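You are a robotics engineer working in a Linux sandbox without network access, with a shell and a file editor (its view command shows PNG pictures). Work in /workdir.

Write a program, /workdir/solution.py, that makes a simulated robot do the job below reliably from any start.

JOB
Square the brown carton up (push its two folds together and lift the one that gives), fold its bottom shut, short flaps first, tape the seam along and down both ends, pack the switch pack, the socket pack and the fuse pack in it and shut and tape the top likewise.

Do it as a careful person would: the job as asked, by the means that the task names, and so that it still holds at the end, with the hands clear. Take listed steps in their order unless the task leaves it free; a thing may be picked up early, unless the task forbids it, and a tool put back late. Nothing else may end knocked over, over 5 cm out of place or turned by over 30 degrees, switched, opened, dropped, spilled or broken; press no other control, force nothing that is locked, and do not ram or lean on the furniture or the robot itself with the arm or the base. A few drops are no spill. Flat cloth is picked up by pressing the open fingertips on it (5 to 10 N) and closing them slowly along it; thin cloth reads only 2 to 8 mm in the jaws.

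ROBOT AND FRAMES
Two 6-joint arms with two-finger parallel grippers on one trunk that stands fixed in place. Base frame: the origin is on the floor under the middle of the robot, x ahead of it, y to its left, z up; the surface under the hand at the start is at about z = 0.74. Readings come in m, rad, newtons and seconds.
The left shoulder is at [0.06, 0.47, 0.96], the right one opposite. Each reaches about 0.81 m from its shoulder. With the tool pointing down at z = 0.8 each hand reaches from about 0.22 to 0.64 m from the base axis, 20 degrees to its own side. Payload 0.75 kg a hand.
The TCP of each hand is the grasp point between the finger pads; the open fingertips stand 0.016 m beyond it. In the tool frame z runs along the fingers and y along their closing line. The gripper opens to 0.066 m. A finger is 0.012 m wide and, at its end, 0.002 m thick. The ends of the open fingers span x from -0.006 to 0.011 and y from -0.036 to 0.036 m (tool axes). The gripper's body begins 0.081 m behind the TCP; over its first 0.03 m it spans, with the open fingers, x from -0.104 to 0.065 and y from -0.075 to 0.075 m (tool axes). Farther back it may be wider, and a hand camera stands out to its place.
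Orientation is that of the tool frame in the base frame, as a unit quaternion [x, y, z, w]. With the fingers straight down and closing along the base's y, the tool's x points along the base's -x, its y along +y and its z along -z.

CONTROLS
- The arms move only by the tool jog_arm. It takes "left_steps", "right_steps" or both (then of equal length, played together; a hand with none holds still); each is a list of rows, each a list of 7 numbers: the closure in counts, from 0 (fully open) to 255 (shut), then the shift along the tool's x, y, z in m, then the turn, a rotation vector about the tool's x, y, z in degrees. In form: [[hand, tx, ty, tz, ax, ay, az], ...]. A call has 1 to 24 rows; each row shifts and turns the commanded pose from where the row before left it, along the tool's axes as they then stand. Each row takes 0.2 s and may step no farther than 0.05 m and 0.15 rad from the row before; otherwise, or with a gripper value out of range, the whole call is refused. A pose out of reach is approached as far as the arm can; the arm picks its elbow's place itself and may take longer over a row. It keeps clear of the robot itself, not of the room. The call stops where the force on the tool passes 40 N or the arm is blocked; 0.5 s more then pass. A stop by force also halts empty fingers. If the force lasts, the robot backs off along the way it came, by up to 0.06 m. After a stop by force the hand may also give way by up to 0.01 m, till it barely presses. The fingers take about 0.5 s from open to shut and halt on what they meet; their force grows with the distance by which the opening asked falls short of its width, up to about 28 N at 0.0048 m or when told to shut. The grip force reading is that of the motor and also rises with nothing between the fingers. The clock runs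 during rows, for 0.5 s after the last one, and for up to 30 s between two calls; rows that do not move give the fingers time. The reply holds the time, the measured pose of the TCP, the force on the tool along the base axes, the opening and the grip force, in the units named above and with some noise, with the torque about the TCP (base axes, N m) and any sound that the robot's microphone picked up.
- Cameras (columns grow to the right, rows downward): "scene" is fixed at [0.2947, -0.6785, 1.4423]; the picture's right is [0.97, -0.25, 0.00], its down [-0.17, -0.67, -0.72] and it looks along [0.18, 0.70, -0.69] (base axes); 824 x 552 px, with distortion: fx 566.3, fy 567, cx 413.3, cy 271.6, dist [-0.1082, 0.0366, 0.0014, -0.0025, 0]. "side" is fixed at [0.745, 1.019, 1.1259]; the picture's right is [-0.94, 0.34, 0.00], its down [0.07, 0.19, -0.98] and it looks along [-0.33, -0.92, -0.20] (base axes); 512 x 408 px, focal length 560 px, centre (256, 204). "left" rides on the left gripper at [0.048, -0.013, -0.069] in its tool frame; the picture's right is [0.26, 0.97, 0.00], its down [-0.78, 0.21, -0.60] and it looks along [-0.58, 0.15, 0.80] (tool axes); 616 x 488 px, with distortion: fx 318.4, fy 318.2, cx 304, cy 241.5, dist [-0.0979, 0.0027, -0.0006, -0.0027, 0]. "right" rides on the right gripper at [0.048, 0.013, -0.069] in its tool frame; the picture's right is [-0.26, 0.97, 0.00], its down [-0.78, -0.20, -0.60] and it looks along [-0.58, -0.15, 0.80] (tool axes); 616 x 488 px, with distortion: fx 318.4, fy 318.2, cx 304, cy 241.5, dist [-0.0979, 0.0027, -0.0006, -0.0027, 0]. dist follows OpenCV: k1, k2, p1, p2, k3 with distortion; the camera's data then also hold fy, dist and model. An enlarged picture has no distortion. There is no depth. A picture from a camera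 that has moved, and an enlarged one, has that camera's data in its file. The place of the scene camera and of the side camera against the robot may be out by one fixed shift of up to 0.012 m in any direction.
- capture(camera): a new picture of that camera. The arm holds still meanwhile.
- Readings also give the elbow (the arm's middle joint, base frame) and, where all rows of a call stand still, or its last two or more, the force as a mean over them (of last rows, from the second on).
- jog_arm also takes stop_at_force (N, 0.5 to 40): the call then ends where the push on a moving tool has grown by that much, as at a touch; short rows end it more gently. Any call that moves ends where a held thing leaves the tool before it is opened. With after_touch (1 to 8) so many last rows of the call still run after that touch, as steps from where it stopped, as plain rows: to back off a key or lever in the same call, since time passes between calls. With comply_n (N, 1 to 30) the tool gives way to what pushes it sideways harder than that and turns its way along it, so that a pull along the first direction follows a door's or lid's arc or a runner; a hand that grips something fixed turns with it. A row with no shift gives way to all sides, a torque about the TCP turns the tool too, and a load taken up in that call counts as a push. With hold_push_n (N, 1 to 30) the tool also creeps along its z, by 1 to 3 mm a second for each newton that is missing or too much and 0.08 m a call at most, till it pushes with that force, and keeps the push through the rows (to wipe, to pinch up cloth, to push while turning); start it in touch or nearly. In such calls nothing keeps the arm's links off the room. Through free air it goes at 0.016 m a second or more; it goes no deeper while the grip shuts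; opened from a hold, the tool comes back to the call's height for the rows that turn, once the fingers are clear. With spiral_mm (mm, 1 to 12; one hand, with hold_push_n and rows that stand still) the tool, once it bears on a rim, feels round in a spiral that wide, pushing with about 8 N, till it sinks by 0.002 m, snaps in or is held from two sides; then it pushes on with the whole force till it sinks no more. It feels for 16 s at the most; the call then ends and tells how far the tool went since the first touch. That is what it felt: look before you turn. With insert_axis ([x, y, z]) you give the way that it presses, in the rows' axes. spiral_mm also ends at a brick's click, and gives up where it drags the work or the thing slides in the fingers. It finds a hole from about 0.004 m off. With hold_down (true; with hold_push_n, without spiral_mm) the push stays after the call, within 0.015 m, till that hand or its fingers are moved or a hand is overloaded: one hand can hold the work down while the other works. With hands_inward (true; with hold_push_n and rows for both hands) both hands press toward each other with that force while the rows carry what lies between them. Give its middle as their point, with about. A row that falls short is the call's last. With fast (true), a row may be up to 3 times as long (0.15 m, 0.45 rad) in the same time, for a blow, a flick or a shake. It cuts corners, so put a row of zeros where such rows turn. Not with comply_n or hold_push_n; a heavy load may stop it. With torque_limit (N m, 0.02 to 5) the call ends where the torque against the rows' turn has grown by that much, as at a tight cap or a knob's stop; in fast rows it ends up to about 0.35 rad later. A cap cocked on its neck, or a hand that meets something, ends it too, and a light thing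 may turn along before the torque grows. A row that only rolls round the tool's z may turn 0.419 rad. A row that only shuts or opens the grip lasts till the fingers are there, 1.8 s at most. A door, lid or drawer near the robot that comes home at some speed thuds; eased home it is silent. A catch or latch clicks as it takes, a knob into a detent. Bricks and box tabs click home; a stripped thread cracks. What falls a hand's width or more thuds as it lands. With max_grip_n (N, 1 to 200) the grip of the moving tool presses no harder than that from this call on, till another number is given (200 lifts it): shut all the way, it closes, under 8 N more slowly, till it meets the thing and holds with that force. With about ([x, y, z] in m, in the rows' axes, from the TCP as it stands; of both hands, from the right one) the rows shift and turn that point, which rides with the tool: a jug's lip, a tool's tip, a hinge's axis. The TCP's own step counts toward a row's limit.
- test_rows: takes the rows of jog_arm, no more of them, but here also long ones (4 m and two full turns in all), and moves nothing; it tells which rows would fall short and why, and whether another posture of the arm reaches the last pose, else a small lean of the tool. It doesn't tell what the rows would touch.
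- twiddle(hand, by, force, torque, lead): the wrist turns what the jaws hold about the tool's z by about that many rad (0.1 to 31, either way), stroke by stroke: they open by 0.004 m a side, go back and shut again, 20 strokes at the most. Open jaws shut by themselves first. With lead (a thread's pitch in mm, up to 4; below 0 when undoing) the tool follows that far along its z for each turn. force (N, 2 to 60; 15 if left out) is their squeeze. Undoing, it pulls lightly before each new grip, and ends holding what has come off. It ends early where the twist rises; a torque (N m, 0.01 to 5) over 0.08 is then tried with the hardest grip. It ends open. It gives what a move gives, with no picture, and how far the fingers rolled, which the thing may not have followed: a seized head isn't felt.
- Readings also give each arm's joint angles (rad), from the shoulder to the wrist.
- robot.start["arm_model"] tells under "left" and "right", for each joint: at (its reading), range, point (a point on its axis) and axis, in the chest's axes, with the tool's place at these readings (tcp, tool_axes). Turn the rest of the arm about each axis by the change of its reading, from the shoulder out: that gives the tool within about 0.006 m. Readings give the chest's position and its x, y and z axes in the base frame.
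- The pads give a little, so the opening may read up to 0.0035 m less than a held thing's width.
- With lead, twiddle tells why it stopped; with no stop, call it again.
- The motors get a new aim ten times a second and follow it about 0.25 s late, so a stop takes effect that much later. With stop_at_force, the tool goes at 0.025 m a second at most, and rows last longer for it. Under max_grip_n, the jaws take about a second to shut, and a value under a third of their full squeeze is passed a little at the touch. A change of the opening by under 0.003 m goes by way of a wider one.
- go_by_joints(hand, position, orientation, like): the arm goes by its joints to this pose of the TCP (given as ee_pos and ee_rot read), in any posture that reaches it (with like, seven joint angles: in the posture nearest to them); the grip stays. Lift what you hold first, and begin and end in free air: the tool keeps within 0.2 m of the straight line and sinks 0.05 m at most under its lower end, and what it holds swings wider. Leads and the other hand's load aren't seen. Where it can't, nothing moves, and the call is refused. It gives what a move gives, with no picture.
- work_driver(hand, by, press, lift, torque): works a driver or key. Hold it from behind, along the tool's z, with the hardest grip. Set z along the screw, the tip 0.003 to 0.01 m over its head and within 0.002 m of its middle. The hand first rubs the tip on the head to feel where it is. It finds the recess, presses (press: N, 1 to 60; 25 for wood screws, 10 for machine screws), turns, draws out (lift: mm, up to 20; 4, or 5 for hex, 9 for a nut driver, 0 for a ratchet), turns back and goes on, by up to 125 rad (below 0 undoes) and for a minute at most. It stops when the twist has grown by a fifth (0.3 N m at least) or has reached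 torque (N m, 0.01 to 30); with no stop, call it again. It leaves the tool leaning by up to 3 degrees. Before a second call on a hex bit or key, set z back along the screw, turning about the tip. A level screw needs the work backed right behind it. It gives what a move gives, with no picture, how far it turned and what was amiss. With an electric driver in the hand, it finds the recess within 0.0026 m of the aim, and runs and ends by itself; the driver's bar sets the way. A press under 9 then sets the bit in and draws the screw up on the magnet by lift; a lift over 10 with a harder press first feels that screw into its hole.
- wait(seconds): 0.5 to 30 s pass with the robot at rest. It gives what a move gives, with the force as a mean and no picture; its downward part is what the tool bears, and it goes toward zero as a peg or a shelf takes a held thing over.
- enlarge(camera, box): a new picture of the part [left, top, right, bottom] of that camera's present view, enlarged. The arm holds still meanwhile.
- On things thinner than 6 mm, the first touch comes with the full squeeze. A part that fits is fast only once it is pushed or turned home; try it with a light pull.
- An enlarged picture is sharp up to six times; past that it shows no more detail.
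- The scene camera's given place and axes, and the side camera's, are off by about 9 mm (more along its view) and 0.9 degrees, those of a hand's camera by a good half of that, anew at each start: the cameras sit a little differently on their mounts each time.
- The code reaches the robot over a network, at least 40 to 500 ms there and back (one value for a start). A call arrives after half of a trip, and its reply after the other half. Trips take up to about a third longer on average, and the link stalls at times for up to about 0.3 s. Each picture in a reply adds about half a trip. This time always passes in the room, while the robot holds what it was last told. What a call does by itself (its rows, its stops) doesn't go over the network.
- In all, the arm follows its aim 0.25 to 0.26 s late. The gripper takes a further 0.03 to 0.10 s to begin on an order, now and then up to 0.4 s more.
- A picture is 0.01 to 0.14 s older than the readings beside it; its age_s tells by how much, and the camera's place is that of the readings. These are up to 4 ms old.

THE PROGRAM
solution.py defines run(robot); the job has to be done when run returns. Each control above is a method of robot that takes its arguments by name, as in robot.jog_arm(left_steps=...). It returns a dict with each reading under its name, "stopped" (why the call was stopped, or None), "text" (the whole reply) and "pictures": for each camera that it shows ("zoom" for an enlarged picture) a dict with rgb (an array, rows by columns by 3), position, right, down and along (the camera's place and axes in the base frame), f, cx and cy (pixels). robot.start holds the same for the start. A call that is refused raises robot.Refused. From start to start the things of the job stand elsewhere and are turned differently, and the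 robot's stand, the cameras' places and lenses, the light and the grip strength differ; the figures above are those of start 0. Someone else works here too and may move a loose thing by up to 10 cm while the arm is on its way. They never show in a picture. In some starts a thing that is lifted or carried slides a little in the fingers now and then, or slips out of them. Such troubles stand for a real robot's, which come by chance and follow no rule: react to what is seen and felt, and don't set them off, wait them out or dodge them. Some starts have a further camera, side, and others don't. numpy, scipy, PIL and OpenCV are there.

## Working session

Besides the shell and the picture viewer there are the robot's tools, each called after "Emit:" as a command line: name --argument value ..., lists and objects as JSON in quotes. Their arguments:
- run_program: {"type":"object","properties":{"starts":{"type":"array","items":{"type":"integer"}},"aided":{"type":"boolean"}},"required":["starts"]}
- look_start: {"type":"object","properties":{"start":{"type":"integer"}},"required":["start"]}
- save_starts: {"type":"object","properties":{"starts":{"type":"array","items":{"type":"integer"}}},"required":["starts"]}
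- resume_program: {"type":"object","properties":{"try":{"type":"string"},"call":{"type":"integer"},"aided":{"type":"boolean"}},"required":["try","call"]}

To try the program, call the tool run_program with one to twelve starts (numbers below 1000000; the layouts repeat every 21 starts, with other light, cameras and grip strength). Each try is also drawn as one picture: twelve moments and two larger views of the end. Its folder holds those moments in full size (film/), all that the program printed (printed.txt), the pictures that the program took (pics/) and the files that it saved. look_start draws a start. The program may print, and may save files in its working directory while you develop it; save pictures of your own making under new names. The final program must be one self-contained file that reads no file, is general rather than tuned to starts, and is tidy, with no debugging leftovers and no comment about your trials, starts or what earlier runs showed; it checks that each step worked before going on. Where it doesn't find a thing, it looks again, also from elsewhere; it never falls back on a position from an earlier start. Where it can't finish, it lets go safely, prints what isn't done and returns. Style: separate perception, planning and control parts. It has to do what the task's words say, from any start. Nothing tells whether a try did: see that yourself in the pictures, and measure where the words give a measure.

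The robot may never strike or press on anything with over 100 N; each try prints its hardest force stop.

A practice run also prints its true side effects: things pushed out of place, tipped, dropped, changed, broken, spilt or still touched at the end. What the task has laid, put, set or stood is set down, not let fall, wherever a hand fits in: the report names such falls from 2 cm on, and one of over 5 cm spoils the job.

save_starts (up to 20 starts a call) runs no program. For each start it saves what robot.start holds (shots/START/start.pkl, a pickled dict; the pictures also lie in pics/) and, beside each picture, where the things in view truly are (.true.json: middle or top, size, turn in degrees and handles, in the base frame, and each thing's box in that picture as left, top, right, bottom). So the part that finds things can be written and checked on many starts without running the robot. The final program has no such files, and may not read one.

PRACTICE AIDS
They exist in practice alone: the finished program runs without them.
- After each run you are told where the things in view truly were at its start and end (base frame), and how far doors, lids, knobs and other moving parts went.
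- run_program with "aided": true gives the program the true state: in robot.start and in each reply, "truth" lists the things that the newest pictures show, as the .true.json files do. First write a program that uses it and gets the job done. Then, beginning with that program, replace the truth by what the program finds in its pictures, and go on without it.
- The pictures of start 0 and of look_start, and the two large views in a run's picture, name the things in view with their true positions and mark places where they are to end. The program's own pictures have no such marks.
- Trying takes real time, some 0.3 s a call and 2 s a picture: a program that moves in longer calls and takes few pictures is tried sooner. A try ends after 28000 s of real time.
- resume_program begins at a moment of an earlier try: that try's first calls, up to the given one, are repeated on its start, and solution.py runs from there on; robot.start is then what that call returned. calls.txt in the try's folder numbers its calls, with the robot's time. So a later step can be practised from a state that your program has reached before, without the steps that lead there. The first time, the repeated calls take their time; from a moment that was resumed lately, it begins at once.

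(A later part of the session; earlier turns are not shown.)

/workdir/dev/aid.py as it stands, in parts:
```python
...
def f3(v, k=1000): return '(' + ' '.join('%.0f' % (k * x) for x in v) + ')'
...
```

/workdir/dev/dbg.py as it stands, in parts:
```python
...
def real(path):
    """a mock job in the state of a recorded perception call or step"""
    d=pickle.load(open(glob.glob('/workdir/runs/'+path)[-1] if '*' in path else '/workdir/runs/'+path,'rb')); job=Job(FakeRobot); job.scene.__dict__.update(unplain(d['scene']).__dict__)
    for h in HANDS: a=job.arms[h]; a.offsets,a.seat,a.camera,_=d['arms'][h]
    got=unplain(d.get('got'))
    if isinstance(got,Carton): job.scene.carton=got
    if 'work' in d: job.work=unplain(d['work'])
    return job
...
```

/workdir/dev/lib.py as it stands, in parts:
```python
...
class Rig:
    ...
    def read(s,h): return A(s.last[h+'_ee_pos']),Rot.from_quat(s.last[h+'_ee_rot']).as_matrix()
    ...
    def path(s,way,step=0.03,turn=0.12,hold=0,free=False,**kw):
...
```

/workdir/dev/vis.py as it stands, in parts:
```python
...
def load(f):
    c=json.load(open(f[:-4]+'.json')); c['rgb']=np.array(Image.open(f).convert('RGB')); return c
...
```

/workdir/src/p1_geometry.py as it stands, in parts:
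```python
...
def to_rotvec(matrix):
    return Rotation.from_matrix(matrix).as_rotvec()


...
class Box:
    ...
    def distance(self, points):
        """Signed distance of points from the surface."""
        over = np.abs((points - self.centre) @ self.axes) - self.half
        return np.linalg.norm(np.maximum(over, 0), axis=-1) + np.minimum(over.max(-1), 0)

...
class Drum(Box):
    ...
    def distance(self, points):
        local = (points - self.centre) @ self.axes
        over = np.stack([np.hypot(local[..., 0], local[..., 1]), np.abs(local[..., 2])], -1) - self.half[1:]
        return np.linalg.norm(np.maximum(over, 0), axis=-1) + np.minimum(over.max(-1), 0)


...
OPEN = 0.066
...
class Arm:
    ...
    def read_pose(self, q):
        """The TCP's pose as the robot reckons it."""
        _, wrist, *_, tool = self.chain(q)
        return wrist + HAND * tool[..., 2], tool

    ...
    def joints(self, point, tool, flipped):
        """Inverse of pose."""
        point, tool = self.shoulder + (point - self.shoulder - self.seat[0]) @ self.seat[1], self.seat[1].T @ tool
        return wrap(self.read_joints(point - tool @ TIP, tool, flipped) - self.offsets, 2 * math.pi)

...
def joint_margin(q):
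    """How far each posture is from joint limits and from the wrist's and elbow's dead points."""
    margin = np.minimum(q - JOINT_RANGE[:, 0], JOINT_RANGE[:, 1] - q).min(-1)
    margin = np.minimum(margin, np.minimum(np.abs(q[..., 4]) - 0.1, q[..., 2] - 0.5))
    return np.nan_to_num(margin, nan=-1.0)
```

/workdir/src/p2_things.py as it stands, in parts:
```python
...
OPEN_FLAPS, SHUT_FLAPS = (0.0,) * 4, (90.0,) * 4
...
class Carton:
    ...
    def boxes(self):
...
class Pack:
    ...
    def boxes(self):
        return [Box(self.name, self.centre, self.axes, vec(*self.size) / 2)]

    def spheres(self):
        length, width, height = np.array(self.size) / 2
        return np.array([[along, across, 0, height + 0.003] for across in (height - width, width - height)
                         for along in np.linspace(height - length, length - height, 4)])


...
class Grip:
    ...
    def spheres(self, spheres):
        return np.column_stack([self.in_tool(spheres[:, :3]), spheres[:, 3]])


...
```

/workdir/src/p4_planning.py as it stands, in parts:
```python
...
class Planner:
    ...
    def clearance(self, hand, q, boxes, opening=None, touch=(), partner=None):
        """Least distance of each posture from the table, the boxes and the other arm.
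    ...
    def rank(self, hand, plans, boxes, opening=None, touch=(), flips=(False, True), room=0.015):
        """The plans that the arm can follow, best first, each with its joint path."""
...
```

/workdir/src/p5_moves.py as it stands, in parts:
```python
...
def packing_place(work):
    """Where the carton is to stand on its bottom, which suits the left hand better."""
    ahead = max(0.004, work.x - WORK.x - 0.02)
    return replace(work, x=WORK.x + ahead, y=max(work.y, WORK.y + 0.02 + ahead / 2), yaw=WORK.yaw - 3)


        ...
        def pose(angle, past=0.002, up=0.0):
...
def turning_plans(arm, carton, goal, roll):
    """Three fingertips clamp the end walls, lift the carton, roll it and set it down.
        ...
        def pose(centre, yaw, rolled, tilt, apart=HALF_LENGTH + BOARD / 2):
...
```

View /workdir/runs/077_start23/film.png

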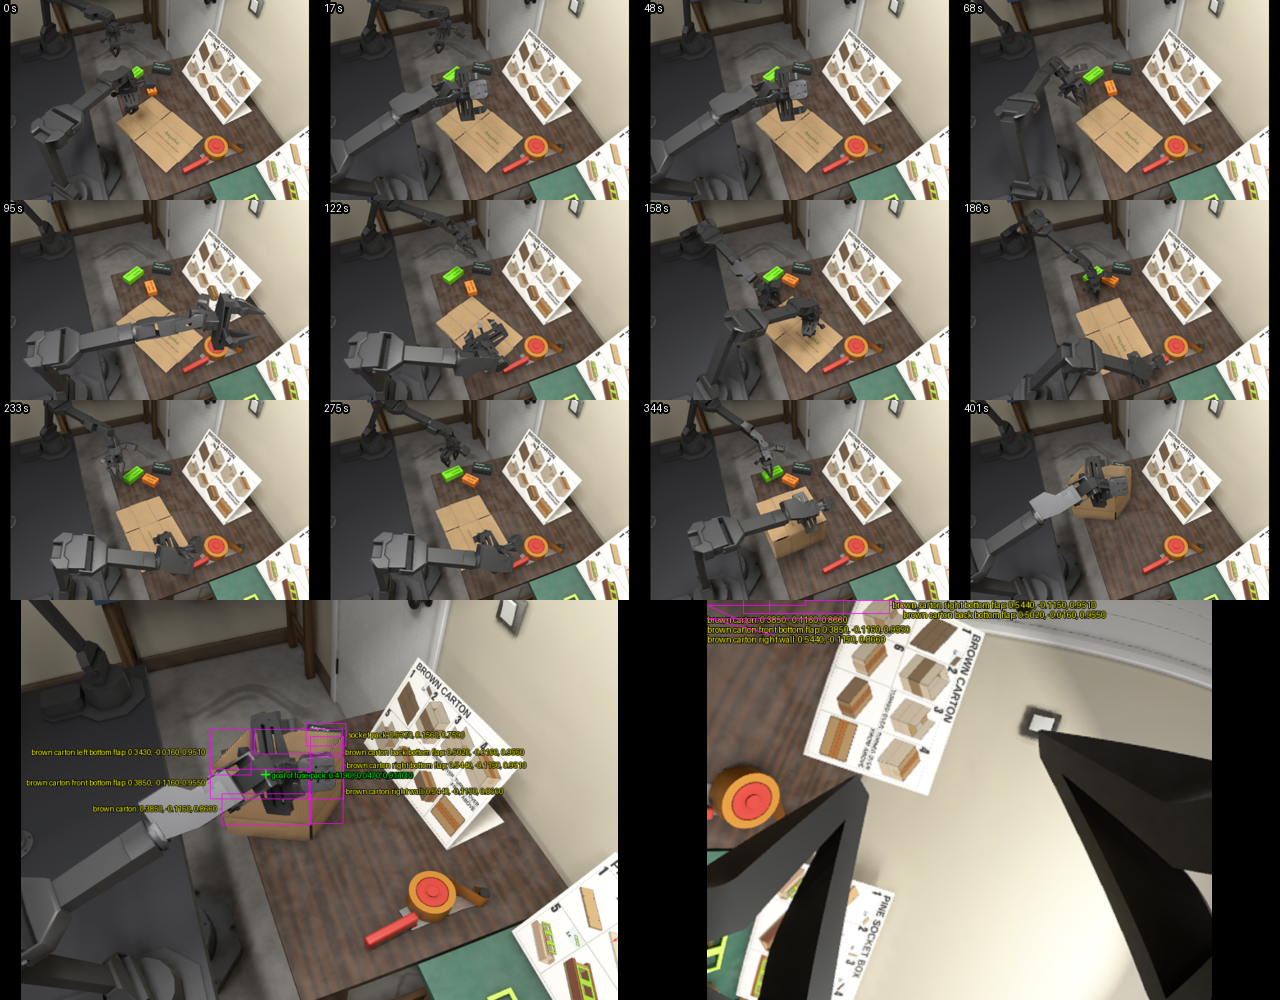

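```bash
cd /workdir && export OMP_NUM_THREADS=1 && cat > /tmp/a.py <<'E'
exec(open('/workdir/dev/dbg.py').read())
for run,calls in (('077_start23',range(155,159)),('077_start25',range(97,101)),('077_start26',range(94,98)),('077_start27',range(104,108)),('077_start28',range(74,78))):
    job=real(run+'/state2.pkl'); J=pickle.load(open('/workdir/runs/'+run+'/joints.pkl','rb'))
    for h,q,cmd,F,T,n in J:
        if n in calls and h=='right':
            p,R=job.arms[h].pose(q); rp,rR=job.arms[h].read_pose(q)
            print(run,n,q,f3(p),'y',R[:,1],'z',R[:,2],'off',f3(cmd[0]-rp),f3(np.degrees(to_rotvec(rR.T@cmd[1])),1),T)
E
python3 /tmp/a.py
```

```text
077_start23 155 [-0.079  0.853  1.486  0.952  1.663 -1.671] (459 -327 824) y [-0.758 -0.061  0.65 ] z [-0.373  0.857 -0.354] off (4 1 13) (1 0 -2) [-0.16, -0.2, -0.11]
077_start23 156 [ 0.153  0.667  1.608  1.513  1.551 -0.427] (486 -189 953) y [0.246 0.088 0.965] z [-0.144  0.988 -0.054] off (-21 -122 -106) (13 21 -65) [0.34, -0.02, 0.07]
077_start23 157 [0.247 0.819 1.164 1.128 1.39  0.192] (538 -153 904) y [0.418 0.487 0.767] z [-0.194  0.873 -0.448] off (-63 -24 58) (-23 7 -17) [0.2, -0.2, -0.5]
077_start23 158 [0.266 0.896 1.174 1.143 1.367 0.117] (529 -145 861) y [0.413 0.497 0.763] z [-0.222  0.868 -0.445] off (-3 10 53) (0 0 -2) [0.03, 0.18, 0.05]
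077_start25 97 [ 0.092  0.761  1.886  1.266  1.513 -1.449] (376 -234 827) y [-0.421  0.039  0.906] z [-0.342  0.919 -0.198] off (4 3 4) (-0 -0 -1) [-0.13, -0.14, 0.12]
077_start25 98 [0.184 0.574 1.657 1.294 1.49  0.479] (438 -187 937) y [0.816 0.388 0.429] z [-0.291  0.916 -0.275] off (-59 -35 -104) (-4 5 -87) [0.06, -0.12, -0.16]
077_start25 99 [0.284 0.905 0.998 1.024 1.709 0.658] (477 -156 903) y [0.581 0.697 0.421] z [-0.529  0.716 -0.455] off (-53 -15 40) (-19 3 7) [0.1, -0.1, -0.2]
077_start25 100 [0.285 0.964 1.012 1.024 1.668 0.582] (477 -155 867) y [0.575 0.693 0.435] z [-0.528  0.72  -0.45 ] off (-11 17 45) (2 1 -1) [-0.03, 0.2, 0.09]
077_start26 94 [ 0.147  0.712  2.047  1.265  1.464 -1.528] (333 -227 827) y [-0.416  0.037  0.909] z [-0.347  0.917 -0.197] off (4 3 3) (-0 0 -1) [0.04, -0.06, 0.13]
077_start26 95 [0.196 0.508 1.792 1.341 1.449 0.456] (424 -190 946) y [0.854 0.307 0.42 ] z [-0.227  0.946 -0.229] off (-87 -28 -112) (1 9 -89) [0.18, -0.03, -0.01]
077_start26 96 [0.303 0.9   1.018 0.996 1.693 0.666] (476 -156 903) y [0.587 0.689 0.424] z [-0.526  0.723 -0.447] off (-63 -22 56) (-23 4 8) [0.15, -0.03, -0.16]
077_start26 97 [0.301 0.958 1.035 0.996 1.651 0.593] (477 -156 868) y [0.586 0.683 0.435] z [-0.521  0.729 -0.443] off (-10 19 45) (2 1 -2) [0.04, 0.19, 0.12]
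077_start27 104 [ 0.355  0.801  1.791  1.461  1.353 -1.339] (376 -130 827) y [-0.418  0.04   0.907] z [-0.331  0.924 -0.193] off (3 4 6) (-0 -0 -1) [0.27, 0.03, 0.08]
077_start27 105 [0.184 0.524 1.792 1.373 1.436 0.344] (424 -190 945) y [0.805 0.301 0.51 ] z [-0.234  0.953 -0.193] off (-49 72 -109) (2 7 -84) [0.25, -0.01, 0.0]
077_start27 106 [0.298 0.906 1.007 1.004 1.658 0.674] (476 -155 902) y [0.58  0.693 0.428] z [-0.532  0.72  -0.445] off (-68 -27 52) (-24 4 4) [0.2, -0.11, -0.13]
077_start27 107 [0.297 0.967 1.019 1.002 1.617 0.608] (477 -154 865) y [0.581 0.689 0.434] z [-0.529  0.724 -0.442] off (-10 18 48) (2 1 -2) [0.05, 0.25, 0.12]
077_start28 74 [ 0.116  0.796  1.607  0.975  1.559 -1.811] (409 -249 825) y [-0.742 -0.166  0.649] z [-0.49   0.795 -0.357] off (2 3 12) (0 0 -2) [0.06, -0.02, 0.2]
077_start28 75 [ 0.184  0.553  1.759  1.384  1.431 -0.157] (440 -186 939) y [0.579 0.27  0.769] z [-0.19   0.962 -0.194] off (-30 -47 -94) (6 24 -91) [0.03, -0.05, -0.19]
077_start28 76 [0.258 0.834 1.24  1.16  1.569 0.001] (477 -155 904) y [0.418 0.49  0.765] z [-0.417  0.852 -0.318] off (-53 -13 40) (-12 -5 4) [0.13, -0.04, -0.21]
077_start28 77 [ 0.26   0.915  1.215  1.162  1.547 -0.06 ] (480 -153 869) y [0.41  0.487 0.771] z [-0.417  0.852 -0.317] off (-12 17 44) (1 2 -1) [0.01, 0.14, 0.05]
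```

```bash
cd /workdir && sed -n 125,308p src/p1_geometry.py
```

```text
        points, directions = [], []
        for axis, direction in enumerate(np.eye(3)):
            count = int(2 * self.half[axis] / spacing)
            for corner in CUBE[CUBE[:, axis] < 0]:
                points += [corner + (2 * k + 1) / count * direction for k in range(count)]
            directions += [direction] * 4 * count
        return np.array(points), np.array(directions)

    def core(self):
        """Half sizes of a box that lies just inside."""
        return self.half - 0.0004

    def hides(self, points, eye):
        start = (points - self.centre) @ self.axes
        way = (eye - self.centre) @ self.axes - start + 1e-9
        near, far = (-self.core() - start) / way, (self.core() - start) / way
        enter, leave = np.minimum(near, far).max(-1), np.maximum(near, far).min(-1)
        return (enter < leave) & (leave > 0) & (enter < 1)

    def distance(self, points):
        """Signed distance of points from the surface."""
        over = np.abs((points - self.centre) @ self.axes) - self.half
        return np.linalg.norm(np.maximum(over, 0), axis=-1) + np.minimum(over.max(-1), 0)

    def placed(self, origin, axes):
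        return type(self)(self.name, origin + axes @ self.centre, axes @ self.axes, self.half)

    def grown(self, margin):
        return replace(self, half=self.half + margin)


class Drum(Box):
    """The cylinder about z that fills a box."""

    def corners(self):
        return self.centre + (self.edges(self.half[0] / 3)[0] * self.half) @ self.axes.T

    def edges(self, spacing):
        angles = np.linspace(0, 360, int(2 * math.pi * self.half[0] / spacing), endpoint=False)
        rim = np.column_stack([cos(angles), sin(angles), 0 * angles])
        return np.vstack([rim - Z, rim + Z]), np.tile(np.cross(Z, rim), (2, 1))

    def core(self):
        return self.half * vec(0.78, 0.78, 1) - 0.0004

    def distance(self, points):
        local = (points - self.centre) @ self.axes
        over = np.stack([np.hypot(local[..., 0], local[..., 1]), np.abs(local[..., 2])], -1) - self.half[1:]
        return np.linalg.norm(np.maximum(over, 0), axis=-1) + np.minimum(over.max(-1), 0)


def block(name, low, high):
    low, high = vec(*low), vec(*high)
    return Box(name, (low + high) / 2, np.eye(3), np.abs(high - low) / 2)


# ======================================================================================
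# Model of the robot
# ======================================================================================

HANDS = ("left", "right")
OPEN = 0.066
TIP = vec(0.002, 0, 0.016)                       # middle of the fingertips, from the TCP
TIP_WIDTH, TIP_THICKNESS = 0.012, 0.002
UPPER_ARM, FOREARM, HAND = math.hypot(0.3, 0.06), 0.3, 0.2
ELBOW_BEND = math.atan2(0.06, 0.3)
JOINT_RANGE = np.array([[-3.054, 3.054], [-1.815, 1.2217], [0.035, 3.107],
                        [-3.054, 3.054], [-1.8326, 2.199], [-3.054, 3.054]])
PLATFORM = block("platform", (-0.4, -0.75, 0.6), (0.172, 0.75, 0.832))

# Spheres (x, y, z, radius) in the tool's frame; a finger's y counts from its pad.
FINGER_SPHERES = np.array([[0.002, 0.002, 0.010, 0.007], [0.002, 0.003, -0.003, 0.009],
                           [0.000, 0.005, -0.020, 0.013], [0.000, 0.006, -0.040, 0.018],
                           [0.000, 0.006, -0.064, 0.024]])
BODY_SPHERES = np.array([[0, -0.066, -0.089, 0.012], [0, 0.066, -0.089, 0.012],
                         [0, -0.052, -0.098, 0.022], [0, 0.052, -0.098, 0.022],
                         [0, -0.018, -0.102, 0.027], [0, 0.018, -0.102, 0.027],
                         [0, 0, -0.135, 0.038], [0, 0, -0.17, 0.036], [0, 0, -0.205, 0.04],
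                         [-0.048, 0, -0.135, 0.02], [-0.084, 0, -0.129, 0.03],
                         [0.053, 0.014, -0.082, 0.016], [0.036, 0.01, -0.105, 0.014]])
FINGERS = 2 * len(FINGER_SPHERES)                # the first spheres of an arm are its fingers


def other(hand):
    return HANDS[1 - HANDS.index(hand)]


class Arm:
    """Kinematics of one arm. Joint angles are as read; offsets and seat make poses true."""

    def __init__(self, hand):
        self.hand = hand
        self.mirror = -1 if hand == "left" else 1
        self.shoulder = vec(0.06, -0.47 * self.mirror, 0.96)
        self.offsets = np.zeros(6)
        self.seat = (np.zeros(3), np.eye(3))     # shift and turn of the whole arm on the trunk
        self.camera = None                       # (position, axes) in the tool's frame
        self.load = (0.0, np.zeros(3))           # mass held, and its centre in the tool's frame
        self.held = np.zeros((0, 4))             # spheres of what is held, in the tool's frame

    def chain(self, q):
        """Elbow, wrist and the frames after joints 1, 3, 4 and 6."""
        base = axis_turns(2, self.mirror * q[..., 0])
        elbow = self.shoulder + UPPER_ARM * (base @ axis_turns(1, q[..., 1] + ELBOW_BEND))[..., 2]
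        fore = base @ axis_turns(1, q[..., 1] + q[..., 2])
        rolled = fore @ axis_turns(2, self.mirror * q[..., 3])
        tool = rolled @ axis_turns(1, q[..., 4]) @ axis_turns(2, self.mirror * q[..., 5])
        return elbow, elbow + FOREARM * fore[..., 2], base, fore, rolled, tool

    def read_pose(self, q):
        """The TCP's pose as the robot reckons it."""
        _, wrist, *_, tool = self.chain(q)
        return wrist + HAND * tool[..., 2], tool

    def seated(self, points):
        return self.shoulder + self.seat[0] + (points - self.shoulder) @ self.seat[1].T

    def pose(self, q, at=TIP):
        """The true pose of the fingertips, or of another point of the tool."""
        point, tool = self.read_pose(q + self.offsets)
        return self.seated(point + tool @ at), self.seat[1] @ tool

    def read_joints(self, point, tool, flipped):
        """Inverse of read_pose; NaN where the pose is out of reach."""
        reach = point - HAND * tool[..., 2] - self.shoulder
        azimuth = np.arctan2(reach[..., 1], reach[..., 0])
        cosine = ((reach ** 2).sum(-1) - UPPER_ARM ** 2 - FOREARM ** 2) / (2 * UPPER_ARM * FOREARM)
        bend = np.arccos(np.where(np.abs(cosine) < 1, cosine, np.nan))
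        lift = (np.arctan2(np.hypot(reach[..., 0], reach[..., 1]), reach[..., 2])
                - np.arctan2(FOREARM * np.sin(bend), UPPER_ARM + FOREARM * cosine))
        rest = np.swapaxes(axis_turns(2, azimuth) @ axis_turns(1, lift + bend), -1, -2) @ tool
        sign = np.where(flipped, -1, 1)
        return np.stack([self.mirror * azimuth, lift - ELBOW_BEND, bend + ELBOW_BEND,
                         self.mirror * np.arctan2(sign * rest[..., 1, 2], sign * rest[..., 0, 2]),
                         sign * np.arccos(np.clip(rest[..., 2, 2], -1, 1)),
                         self.mirror * np.arctan2(sign * rest[..., 2, 1], -sign * rest[..., 2, 0])], -1)

    def joints(self, point, tool, flipped):
        """Inverse of pose."""
        point, tool = self.shoulder + (point - self.shoulder - self.seat[0]) @ self.seat[1], self.seat[1].T @ tool
        return wrap(self.read_joints(point - tool @ TIP, tool, flipped) - self.offsets, 2 * math.pi)

    def torques(self, q, push):
        """Torques on each joint: that of gravity, and that which a push of the fingertips brings."""
        elbow, wrist, base, fore, rolled, tool = self.chain(q)
        axes = [self.mirror * Z, base[:, 1], base[:, 1], self.mirror * fore[:, 2], rolled[:, 1],
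                self.mirror * tool[:, 2]]
        pivots = [self.shoulder, self.shoulder, elbow, wrist, wrist, wrist]
        masses = [(1, 0.8, self.shoulder + 0.68 * (elbow - self.shoulder)),
                  (2, 0.32, elbow + 0.35 * (wrist - elbow)), (3, 0.41, elbow + 0.85 * (wrist - elbow)),
                  (4, 0.12, wrist + 0.04 * tool[:, 2]), (5, 0.6, wrist + tool @ vec(-0.01, 0, 0.1)),
                  (5, self.load[0], wrist + tool @ (HAND * Z + self.load[1]))]
        moments = [sum(mass * (centre - pivot) for link, mass, centre in masses if link >= j)
                   for j, pivot in enumerate(pivots)]
        levers = wrist + tool @ (HAND * Z + TIP) - np.array(pivots)
        return (np.array([9.81 * np.cross(Z, np.array(moments)), np.cross(push, levers)]) * np.array(axes)).sum(-1)

    def spheres(self, q, opening=OPEN):
        """Centres and radii of spheres that cover fingers, hand, forearm, upper arm and load."""
        elbow, wrist, *_, tool = self.chain(q + self.offsets)
        finger = FINGER_SPHERES + vec(0, opening / 2, 0, 0)
        local = np.vstack([finger, finger * vec(1, -1, 1, 1), BODY_SPHERES * vec(1, self.mirror, 1, 1), self.held])
        hand = (wrist + HAND * tool[..., 2])[..., None, :] + local[:, :3] @ np.swapaxes(tool, -1, -2)
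        share = np.linspace(0, 0.84, 6)[:, None]
        fore = elbow[..., None, :] + (wrist - elbow)[..., None, :] * share
        upper = elbow[..., None, :] + (self.shoulder - elbow)[..., None, :] * share[1:5]
        radii = np.r_[local[:, 3], 0.06, 0.04, 0.035, 0.05, 0.05, 0.035, [0.04] * 4]
        return self.seated(np.concatenate([hand, fore, upper], -2)), radii

    def within_reach(self, point, tool, reach=0.578):
        """The tool, leant about its fingertips toward the shoulder as far as reach demands."""
        home = self.shoulder + self.seat[0] - point
        for _ in range(90):
            if np.linalg.norm(home + (HAND + TIP[2]) * tool[:, 2]) <= reach:
                break
            tool = turn(unit(np.cross(-tool[:, 2], home)), 0.6) @ tool
        return tool


def joint_margin(q):
    """How far each posture is from joint limits and from the wrist's and elbow's dead points."""
    margin = np.minimum(q - JOINT_RANGE[:, 0], JOINT_RANGE[:, 1] - q).min(-1)
    margin = np.minimum(margin, np.minimum(np.abs(q[..., 4]) - 0.1, q[..., 2] - 0.5))
    return np.nan_to_num(margin, nan=-1.0)
```

```bash
cd /workdir && export OMP_NUM_THREADS=1 && cat > /tmp/a.py <<'E'
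exec(open('/workdir/dev/dbg.py').read())
for run,calls in (('077_start23',(155,158)),('077_start25',(97,100)),('077_start28',(74,77))):
    job=real(run+'/state2.pkl'); J=pickle.load(open('/workdir/runs/'+run+'/joints.pkl','rb'))
    for h,q,cmd,F,T,n in J:
        if n in calls and h=='right':
            c=job.scene.carton if n==calls[0] else job.work
            C,r=job.arms[h].spheres(q); g=np.min([b.distance(C)-r for b in c.boxes()],0)
            print(run,n,f3(g))
job=real('077_start23/state2.pkl'); arm=job.arms['right']
opts=list(itertools.product(itertools.product((-42, -28, 28, 42), (-45, -30, 30, 45)),[k + twist for k in (0, 180) for twist in (0, -25, 25, -50, 50)]))
for c,g,roll in ((job.scene.carton,job.work,-90),*[(replace(job.work,upper=SHUT_FLAPS),replace(packing_place(job.work),lower=SHUT_FLAPS),r) for r in (180,-180)]):
    P=turning_plans(arm,c,g,roll)
    for p,o in zip(P,opts): p.label=o
    print(roll)
    for p in job.planner.rank('right',P,job.scene.boxes(('carton',)))[:8]:
        gaps=[job.planner.clearance('right',arm.joints(*p.stages[k][0],p.path[0,4]<0),x.boxes(),OPEN,('carton',)) for k,x in ((2,c),(4,g))]
        print(p.label,'%.2f room %.3f m %.2f'%(p.score,p.room,joint_margin(p.path).min()),f3(gaps))
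E
python3 /tmp/a.py
```

```text
077_start23 155 (1 10 21 34 49 -1 9 19 32 48 82 85 80 82 79 80 98 132 159 96 71 96 111 209 205 190 159 148 158 213 207 211 226)
077_start23 158 (-5 -5 5 15 26 -5 -5 5 15 26 57 56 53 53 51 51 64 91 115 115 125 11 41 196 175 144 101 86 102 243 274 307 343)
077_start25 97 (3 13 23 36 51 1 11 21 34 49 82 87 81 84 80 81 99 132 159 95 63 99 113 268 254 227 185 164 166 274 261 255 258)
077_start25 100 (1 10 22 34 49 1 10 22 34 49 83 82 81 80 79 79 97 129 155 138 141 46 77 149 135 116 91 96 132 195 227 264 302)
077_start28 74 (2 11 21 34 50 1 10 21 34 49 83 85 81 82 80 81 99 132 160 97 72 97 112 229 223 204 169 155 162 229 218 218 227)
077_start28 77 (2 11 23 35 50 2 11 23 35 50 84 84 81 82 80 80 98 130 156 139 142 47 78 167 153 133 105 106 135 208 237 270 306)
-90
((28, -45), 50) 2.28 room 0.019 m 0.30 (57 22)
((42, -45), 50) 2.21 room 0.025 m 0.27 (50 22)
((28, -30), 50) 1.66 room 0.019 m 0.06 (57 46)
((42, -30), 50) 1.60 room 0.025 m 0.06 (50 46)
((-28, -45), 25) 0.22 room -0.001 m 0.21 (-1 22)
((28, -45), 25) 0.07 room -0.001 m 0.16 (36 22)
((28, 45), 205) -0.48 room -0.003 m 0.11 (-3 20)
((-42, -45), 25) -1.24 room -0.011 m 0.21 (-11 22)
180
((-42, 45), 25) 2.34 room 0.039 m 0.19 (41 25)
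((42, -45), 205) 2.19 room 0.039 m 0.18 (63 22)
((-42, 30), 25) 1.55 room 0.037 m 0.02 (41 37)
-180
((42, -45), 205) 2.32 room 0.039 m 0.21 (63 22)
((-42, 45), 25) 2.19 room 0.039 m 0.19 (41 25)
((-42, 30), 25) 1.39 room 0.037 m 0.02 (41 37)
```

```bash
cd /workdir && cat src/p8_eyes.py; cat dev/off.py; sed -n '/== 9 /,$p' runs/077_start25/log.txt | cut -c1-120 | grep -v "look\|take"
```

```text
# ======================================================================================
# Perception: finding the things
# ======================================================================================

WIDE_REACHES = (14, 10, 6, 4, 2.5)               # pixels within which edges are sought, round by round

# Before the survey, everything low over the table or far out on it counts as taken.
UNSEEN = [block("unseen", (0.2, -0.8, 0.7), (1, 0.6, 0.86)), block("unseen", (0.66, -0.8, 0.7), (1, 0.6, 1.2))]


def leaflet_box(points):
    """The space that the slanted leaflet at the back of the table takes, from points seen on it."""
    points = points[(points[:, 2] > 0.79) & (points[:, 2] < 1.1) & (points[:, 0] > 0.55) & (np.abs(points[:, 1]) < 0.5)]
    if len(points) < 60:
        return block("leaflet", (0.7, -0.45, TABLE), (1, 0.4, 1.05))
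    on = np.ones(len(points), bool)
    for tolerance in (0.08, 0.03, 0.012, 0.006):
        middle = np.median(points[on], axis=0)
        normal = np.linalg.svd(points[on] - middle, full_matrices=False)[2][2]
        on = np.abs((points - middle) @ normal) < tolerance
    axes = frame(normal * np.sign(normal[0]), Z)
    across = np.percentile((points[on] - middle) @ axes[:, 0], (0.5, 99.5)) + (-0.03, 0.03)
    foot = (TABLE - middle[2]) / axes[2, 1]
    return block("leaflet", (across[0], foot, -0.003), (across[1], foot + 0.33, 0.1)).placed(middle, axes)


class Eyes:
    """Takes pictures with the hands' cameras and keeps the scene up to date from them."""

    def __init__(self, control, mover, scene):
        self.control, self.mover, self.planner, self.scene = control, mover, mover.planner, scene
        self.mounts = {hand: given_mount(control.reading, hand) for hand in HANDS}
        self.card = {hand: PLAIN_CARD for hand in HANDS}
        for hand in HANDS:
            control.arms[hand].camera = self.mounts[hand]

    def take(self, hand):
        control = self.control
        return View(control.capture(hand), hand, self.mounts[hand], control.arms,
                    {own: control.measured(own) for own in HANDS}, {own: control.width(own) for own in HANDS})

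    def maps(self, views, colour):
        return [colour_map(view, colour, self.card) for view in views]

    def spot(self, views, colour, height, boxes, yaws, plane=None):
        """The best place for a footprint of that colour at that height: score, x, y, yaw."""
        plane = plane or Plane(height)
        return plane.best_match(plane.mean(views, self.maps(views, colour))[0], boxes, yaws)

    def survey(self):
        """Look the table over, calibrate the arms by it and find everything."""
        self.scene.fixtures, views = UNSEEN, []
        for attempt in range(3):
            for hand in HANDS:
                self.mover.park(other(hand))
                for posture in SURVEY[hand]:
                    varied = np.array(posture) + attempt * vec(0.06, -0.04, 0, 0, -0.08, 0.25)
                    if self.mover.try_reach(hand, varied, hold=2):
                        views.append(self.take(hand))
            if self.study(views[-24:]):
                return
        raise Failure("not all of the things were found on the table")

    def study(self, views):
        calibration = Calibration(views, self.mounts)
        found = [self.spot(views, "card", 0.75, [block("", (-0.185, -0.125, -1), (0.185, 0.125, 1))],
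                           range(-140, -39, 4), Plane(0.75, 0.006))]
        self.learn_card(views, Carton(*found[0][1:]))
        found += [self.spot(views, name, TABLE + size[2], Pack(name, 0, 0, 0, size).boxes(), range(0, 180, 6))
                  for name, size in PACK_SIZES.items()]
        found.append(self.spot(views, "red", TABLE + 0.049, [GUN_PARTS[0], GUN_PARTS[2]], range(-180, 180, 4)))
        if min(score for score, *_ in found) < 0.3 or np.median(np.abs(calibration.misses())) > 1:
            return False
        count = len(calibration.values)

        def make(values):
            calibration.apply(values[:count])
            carton, *packs, gun = values[count:].reshape(-1, 3)
            self.scene.carton, self.scene.gun = Carton(*carton), Gun(*gun)
            self.scene.packs = {name: Pack(name, *place, size) for (name, size), place in zip(PACK_SIZES.items(), packs)}
            return self.scene.boxes(without=("unseen", "platform", "leaflet", "beyond"))

        values, support = fit_edges(make, np.r_[calibration.values, np.array(found)[:, 1:].ravel()],
                                    np.r_[Calibration.SPREAD, [0.02, 0.02, 5] * len(found)], views, [],
                                    reaches=(10, 6, 4, 2.5), spacing=0.012,
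                                    further=lambda trial: calibration.residuals(trial[:count]))
        make(values)
        calibration.adopt(values[:count])
        self.scene.table = self.table_top(views)
        right_edge = self.scene.table.corners()[:, 1].min()
        self.scene.fixtures = [leaflet_box(calibration.points()),
                               block("beyond", (0.6, -1.2, TABLE), (1.2, right_edge - 0.09, 1.1))]
        return support > 0.5

    def learn_card(self, views, carton):
        """Colours are judged against that of the carton, as each camera sees it."""
        points = np.array([[carton.at(along, carton.rise, height) for along in np.linspace(-0.14, 0.14, 15)]
                           for height in np.linspace(-0.1, 0.1, 11)])
        for hand in HANDS:
            seen = np.vstack([view.sample(view.rgb, view.project(points))[
                view.sample(view.free.astype(np.uint8), view.project(points)) > 0]
                for view in views if view.hand == hand])
            if len(seen) > 30:
                self.card[hand] = np.median(tones(seen), axis=0)

    def table_top(self, views):
        """The table top, out to where its colour first changes on the near side, the right and the left."""
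        plane, scene = Plane(TABLE), self.scene
        wood, weight = plane.mean(views, self.maps(views, "table"))
        light = plane.mean(views, [tones(view.rgb)[..., 2] - self.card[view.hand][2] for view in views])[0]
        things = [box for thing in (*scene.packs.values(), scene.gun) for box in thing.boxes()]
        bare = (weight > 0.2) & (np.min([box.distance(plane.points) for box in (*things, scene.carton.ground())], 0) > 0.015)
        corners = np.vstack([box.corners() for box in things])
        low, high = corners.min(0), corners.max(0)

        def edge(axis, sign, start):
            strip = bare & (plane.points[..., 1 - axis] > low[1 - axis]) & (plane.points[..., 1 - axis] < high[1 - axis])
            lines = np.round((plane.points[..., axis] - start) * sign / plane.step)
            usual = np.median(light[strip & (np.abs(lines + 8) < 8)])
            for k in range(1, 70):
                line = strip & (lines == k)
                if line.sum() < 8 or np.percentile(wood[line], 65) < 0.85 or abs(np.median(light[line]) - usual) > 0.15:
                    break
            return start + sign * (k - 1) * plane.step

        return block("table", (edge(0, -1, low[0]), edge(1, -1, low[1]), -1), (1, edge(1, 1, high[1]), 2))

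    def look(self, hands, target, distance, slope, earlier=(), side=None):
        """New views of the target, one from each of the hands, from other places than the earlier ones."""
        used = [view.position for view in earlier]
        for hand in hands:
            self.control.opening[hand] = OPEN
        for hand in sorted(hands, key=lambda own: np.linalg.norm(self.control.aimed(own)[0] - target)):
            for posture in self.planner.viewpoints(hand, target, distance, slope, used, side)[:60:20]:
                if self.mover.try_reach(hand, posture, hold=2):
                    arm = self.control.arms[hand]
                    used.append(arm.pose(posture, at=arm.camera[0])[0])
                    break
        return [self.take(hand) for hand in hands]

    def obstacles(self, without):
        """What may hide the thing of that name."""
        boxes = self.scene.boxes(without=(without, "leaflet", "beyond"))
        for hand, arm in self.control.arms.items():
            point, tool = self.control.pose(hand)
            boxes += [Box(hand, point + tool @ (ball[:3] - TIP), tool, np.full(3, ball[3]))
                      for ball in arm.held if hand != without]
        return boxes

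    def fit(self, make, starts, steps, spread, views, colour, name):
        """The values under which `make(values)` agrees with the views, and how well it does, from 0 to 1."""
        others = self.obstacles(name)
        values, cover = fit_outline(make, starts, steps, views, self.maps(views, colour), others)
        values, support = max((fit_edges(make, values, spread, views, others, reaches)
                               for reaches in (WIDE_REACHES[2:], WIDE_REACHES)), key=lambda result: result[1])
        return values, min(cover, support)

    def short_flap(self, carton, side, expected, views):
        """The carton with a short flap that leans into it, where its outline tells nothing, set by its edges."""
        def evidence(trial):
            solids = trial.boxes()
            flap = next(box for box in solids if box.name == f"carton upper flap {side}")
            rim = flap.centre + (0.9 * flap.edges(0.008)[0] * flap.half) @ flap.axes.T
            astray = sum(view.sample(image, view.project(rim[None])).sum() for view, image in zip(views, surroundings))
            return edge_evidence(flap, solids, others, views) - astray - 0.15 * abs(trial.upper[side] - expected)

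        others, flaps = self.obstacles("carton"), carton.upper
        surroundings = [(1 - card) * view.free for view, card in zip(views, self.maps(views, "carton"))]
        return max((replace(carton, upper=(*flaps[:side], angle, *flaps[side + 1:])) for angle in range(15, 100, 3)),
                   key=evidence)

    def find_carton(self, expected, likely=(), hands=HANDS, views=()):
        """Measure the carton's place and corner, and its upper flaps if other `likely` states are given."""
        count = 8 if likely and not expected.lying else 4

        def carton(values):
            upper = expected.upper if count == 4 else np.minimum(values[4:], 89)
            upper = (87, 87, *upper[2:]) if count == 8 and min(upper[2:]) > 25 else tuple(upper)
            return replace(expected, x=values[0], y=values[1], yaw=values[2], upper=upper,
                           corner=float(np.clip(values[3], 2, 140)))

        self.scene.carton, views = expected, list(views)
        for attempt in range(3):
            while len(views) < 2 * (attempt + 1):
                views += self.look(hands, expected.centre + 0.03 * Z, 0.37 + 0.03 * attempt, 50, views)
            starts = [vec(own.x, own.y, own.yaw, own.corner, *own.upper)[:count] for own in (expected, *likely)]
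            if attempt:
                starts += [starts[0] + np.r_[0.07 * heading(way)[:2], [0] * (count - 2)] for way in range(0, 360, 60)]
            values, quality = self.fit(lambda trial: carton(trial).boxes(), starts,
                                       vec(0.003, 0.003, 1.5, 2, 4, 4, 4, 4)[:count],
                                       vec(0.01, 0.01, 4, 5, 10, 10, 10, 10)[:count], views, "carton", "carton")
            if quality > 0.5:
                found = carton(values)
                for side in (0, 1):
                    if count == 8 and found.upper[side] > 20 and min(found.upper[2:]) <= 25:
                        found = self.short_flap(found, side, expected.upper[side], views)
                self.scene.carton = found
                return found
        raise Failure("the carton is not seen as it should be")

    def find_lying(self, expected, name, hand, distance):
        """Measure where a pack or the gun lies, from afar as well if it is not at its place."""
        def thing(values):
            return replace(expected, x=values[0], y=values[1], yaw=values[2])

        views, guess = [], expected
        for attempt in range(5):
            views += self.look([hand], guess.centre, distance + 0.12 * (attempt % 2), 65, views)
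            own = [box.placed(-Z * expected.centre[2], np.eye(3)) for box in thing((0, 0, 0)).boxes()]
            height = max(box.corners()[:, 2].max() for box in expected.boxes()) - 0.003
            score, *place = self.spot(views, name, height, own[:3:2], range(-180, 180, 6))
            starts = [vec(guess.x, guess.y, guess.yaw), vec(*place)]
            values, quality = self.fit(lambda trial: thing(trial).boxes(), starts, vec(0.002, 0.002, 1.5),
                                       vec(0.01, 0.01, 4), views, name, name)
            if name != "gun" and pack_gap(thing(values), self.scene.gun.boxes()) < -0.01:
                score = quality = 0
            if quality > (0.5 if attempt or name == "gun" else 0.85):
                return thing(values)
            guess = thing(values) if quality > 0.5 else thing(place) if score > 0.25 else expected
        raise Failure(f"the {name} is not found")

    def find_pack(self, expected, hand="left"):
        self.scene.packs[expected.name] = expected
        self.scene.packs[expected.name] = self.find_lying(expected, expected.name, hand, 0.24)
        return self.scene.packs[expected.name]

    def find_gun(self):
        self.scene.gun = self.find_lying(self.scene.gun, "gun", "right", 0.3)
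        return self.scene.gun

    def find_held(self, hand, grip, boxes, colour, views):
        """Measure how a thing sits in a hand. None if the views do not show it."""
        point, tool = self.control.pose(hand)

        def seated(values):
            axes = grip.axes @ from_rotvec(np.radians(values[3:]))
            return Grip(grip.point + grip.axes @ values[:3], axes)

        def make(values):
            pose = seated(values).carried(point, tool)
            return [box.placed(*pose) for box in boxes]

        spread, others = vec(0.006, 0.003, 0.006, 2, 5, 2), self.obstacles(hand)
        values, quality = fit_edges(make, np.zeros(6), spread, views, others, WIDE_REACHES)
        if quality < 0.85:
            shifted = [fit_edges(make, sign * start, spread, views, others, WIDE_REACHES)
                       for start in np.diag(2.5 * spread)[::2] for sign in (1, -1)]
            shifted.append(self.fit(make, [np.zeros(6)], spread / 3, spread, views, colour, hand))
            values, quality = max([(values, quality + 0.05), *shifted], key=lambda result: result[1])
        return seated(values) if quality > 0.5 else None
import glob,pickle,sys,time
exec(compile(''.join(open(f).read() for f in sorted(glob.glob('/workdir/src/p[1-9]_*.py'))),'prog','exec'))
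np.set_printoptions(precision=3,suppress=True,linewidth=200)
def survey(run):
    raw,mounts,truth=pickle.load(open(f'/workdir/runs/{run}/survey.pkl','rb'))
    arms={h:Arm(h) for h in HANDS}
    for h in HANDS: arms[h].camera=mounts[h]
    views=[]
    for p,h,q,o in raw:
        p['rgb']=cv2.imdecode(p['rgb'],1); views.append(View(p,h,mounts[h],arms,q,o))
    return views,mounts,truth
def calibrated(run):
    import os
    views,mounts,truth=survey(run); f=f'/workdir/runs/{run}/cal2.pkl'; arms=views[0].arms
    if os.path.exists(f):
        pts,miss,c=pickle.load(open(f,'rb'))
        for h in HANDS: arms[h].offsets,arms[h].camera=c[h]
        for v in views: v.place()
    else:
        pts,miss=calibrate(views,mounts); pickle.dump((pts,miss,{h:(arms[h].offsets,arms[h].camera) for h in HANDS}),open(f,'wb'))
    return views,pts,miss,truth
def sheet(ims,cols,w,name='a'):
    ims=[cv2.resize(i,(w,int(i.shape[0]*w/i.shape[1])),interpolation=cv2.INTER_AREA) for i in ims]
    ims=[i if i.ndim==3 else np.dstack([i]*3) for i in ims]
    ims+=[ims[0]*0]*(-len(ims)%cols)
    cv2.imwrite(f'/workdir/v/{name}.png',np.vstack([np.hstack(ims[i:i+cols]) for i in range(0,len(ims),cols)])[...,::-1])
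import os
def shim():
    src=open('/workdir/dev/aid.py').read(); a=src.index('def true_pose'); b=src.index('RealEyes = Eyes'); exec(src[a:b],globals())
shim()
def f3(v,k=1000): return '('+' '.join('%.0f'%(k*x) for x in v)+')'
def seen(path):
    """a recorded perception call: the record, with views and scene rebuilt, and Eyes on them"""
    d=pickle.load(open(path,'rb')); arms={h:Arm(h) for h in HANDS}
    for h in HANDS: a=arms[h]; a.offsets,a.seat,a.camera,a.held=d['arms'][h]
    views=[]
    for png,hand,f,mid,q,o in d['views']:
        v=View.__new__(View); v.arms,v.hand,v.f,v.middle,v.postures,v.openings,v.rgb=arms,hand,f,mid,q,o,cv2.imdecode(png,1); v.place(); views.append(v)
    d['views']=views; d['scene']=unplain(d['scene']); d['args']=unplain(d['args']); d['got']=unplain(d['got'])
    e=Eyes.__new__(Eyes); e.scene,e.card,e.mounts=d['scene'],d['card'],d['mounts']
    e.control=type('C',(),dict(arms=arms,pose=staticmethod(lambda h:d['poses'][h])))(); d['eyes']=e
    return d
def draw(view,boxes,col=(0,255,255),im=None):
    im=view.rgb.copy() if im is None else im
    for b in boxes:
        pts,dirs=b.edges(.004); P=b.centre+(pts*b.half)@b.axes.T
        vis=~np.any([o.hides(P,view.position) for o in boxes],axis=0)
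        for x,y in view.project(P[vis]):
            if 0<=x<im.shape[1]-.5 and 0<=y<im.shape[0]-.5: im[int(round(y)),int(round(x))]=col
    return im
== 9 pack the fuse pack @328 427s (381 -70 792) y-47 h90 u-0 c92 (-59 -60 -15 -16)
333 see lying n2 q[0.77, 0.64] 1s err (-1 0) 0.1 
334 t732 jog_ begin_alone:2083<slide_pack L24(600 189 839) F(-12 5 1) w66 | (381 -70 792) y-47 h90 u-0 c92 (-59 -60 -15 
335 t733 jog_ begin_alone:2083<slide_pack L3(598 164 839) F(4 -3 3) w66 | (381 -70 792) y-47 h90 u-0 c92 (-59 -60 -15 -1
336 t734 go_b begin_alone:2083<slide_pack L0(593 168 831) F(17 -10 -2) w66 | (381 -70 792) y-47 h90 u-0 c92 (-59 -60 -15
337 t735 jog_ slide:2091<slide_pack L4(595 168 782) F(-0 -2 3) w66 | (381 -70 792) y-47 h90 u-0 c92 (-59 -60 -15 -16)
338 t736 jog_ slide:2092<slide_pack L4(594 169 774) F(-10 6 17) w66 | (381 -70 792) y-47 h90 u-0 c92 (-59 -60 -15 -16)
339 t738 jog_ slide:2093<slide_pack L7(564 197 774) F(11 -8 7) w66 | (381 -70 792) y-47 h90 u-0 c92 (-59 -60 -15 -16)
340 t739 jog_ slide:2095<slide_pack L1(564 197 774) F(10 -7 0) w66 | (381 -70 792) y-47 h90 u-0 c92 (-59 -60 -15 -16)
341 t741 jog_ slide:2096<slide_pack L8(564 199 833) F(-0 -0 -5) w66 | (381 -70 792) y-47 h90 u-0 c92 (-59 -60 -15 -16)
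346 see lying n2 q[0.85, 0.67] 1s err (-1 1) -0.1 
356 see lying n5 q[0.07, 0.33, 0.46, 0.0, 0.53] 2s err (-1 0) -0.6 
357 t775 jog_ begin_alone:2083<put_in L24(696 335 851) F(-12 5 1) w66 | (381 -70 792) y-47 h90 u-0 c92 (-59 -60 -15 -16)
358 t777 jog_ begin_alone:2083<put_in L9(553 190 818) F(-15 9 0) w66 | (381 -70 792) y-47 h90 u-0 c92 (-59 -60 -15 -16)
359 t780 jog_ put_in:2400<pack L8(553 190 759) F(2 -1 3) w66 | (381 -70 792) y-47 h90 u-0 c92 (-59 -60 -15 -16)
361 t784 jog_ put_in:2406<pack L7(551 191 822) F(-0 1 -7) w50 | (381 -70 792) y-47 h90 u-0 c92 (-59 -60 -15 -16)
362 t787 jog_ begin_alone:2083<put_in L16(329 -18 942) F(-9 17 -6) w50 | (381 -70 792) y-47 h90 u-0 c92 (-59 -60 -15 -16
365 see held n2 q[] 0s (-5 1 0)(-1 0 -0) err(-3 3 -1) err(1 0 -1)
368 see carton n2 q[0.68] 1s err (-0 -1) -0.2 c0 (-1 -3 1 3) 
369 t808 jog_ put_in:2417<pack L23(329 -14 768) F(1 -1 2) w50 | (381 -70 792) y-47 h90 u-0 c92 (-59 -60 -15 -16)
370 t809 jog_ put_in:2418<pack L3(328 -13 764) F(0 -0 7) w50 | (382 -71 792) y-47 h90 u-0 c92 (-62 -60 -15 -16)
371 t810 jog_ release:2383<put_in L1(328 -13 764) F(3 -5 1) w57 | (382 -71 792) y-47 h90 u-0 c92 (-62 -60 -15 -16)
372 t814 jog_ put_in:2422<pack L13(329 -14 909) F(-0 -0 -5) w57 | (382 -71 792) y-47 h90 u-0 c92 (-60 -60 -15 -16)
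382 see lying n5 q[0.5, 0.0, 0.48, 0.75, 0.5] 2s FAILED
TROUBLE Failure('not seen') [('<lambda>', 2046), ('pack', 2358), ('find_pack', 1979), ('find_lying', 2701), ('judge', 26
end @382 (382 -71 792) y-47 h90 u-0 c92 (-60 -60 -15 -16)
383 t837 jog_ withdraw:2548 L12(446 284 1213) F(0 1 -4) w66 | (382 -71 792) y-47 h90 u-0 c92 (-60 -60 -15 -16)
384 t841 jog_ withdraw:2548 R17(400 -291 1463) F(6 2 4) w66 | (382 -71 792) y-47 h90 u-0 c92 (-60 -60 -15 -16)
```

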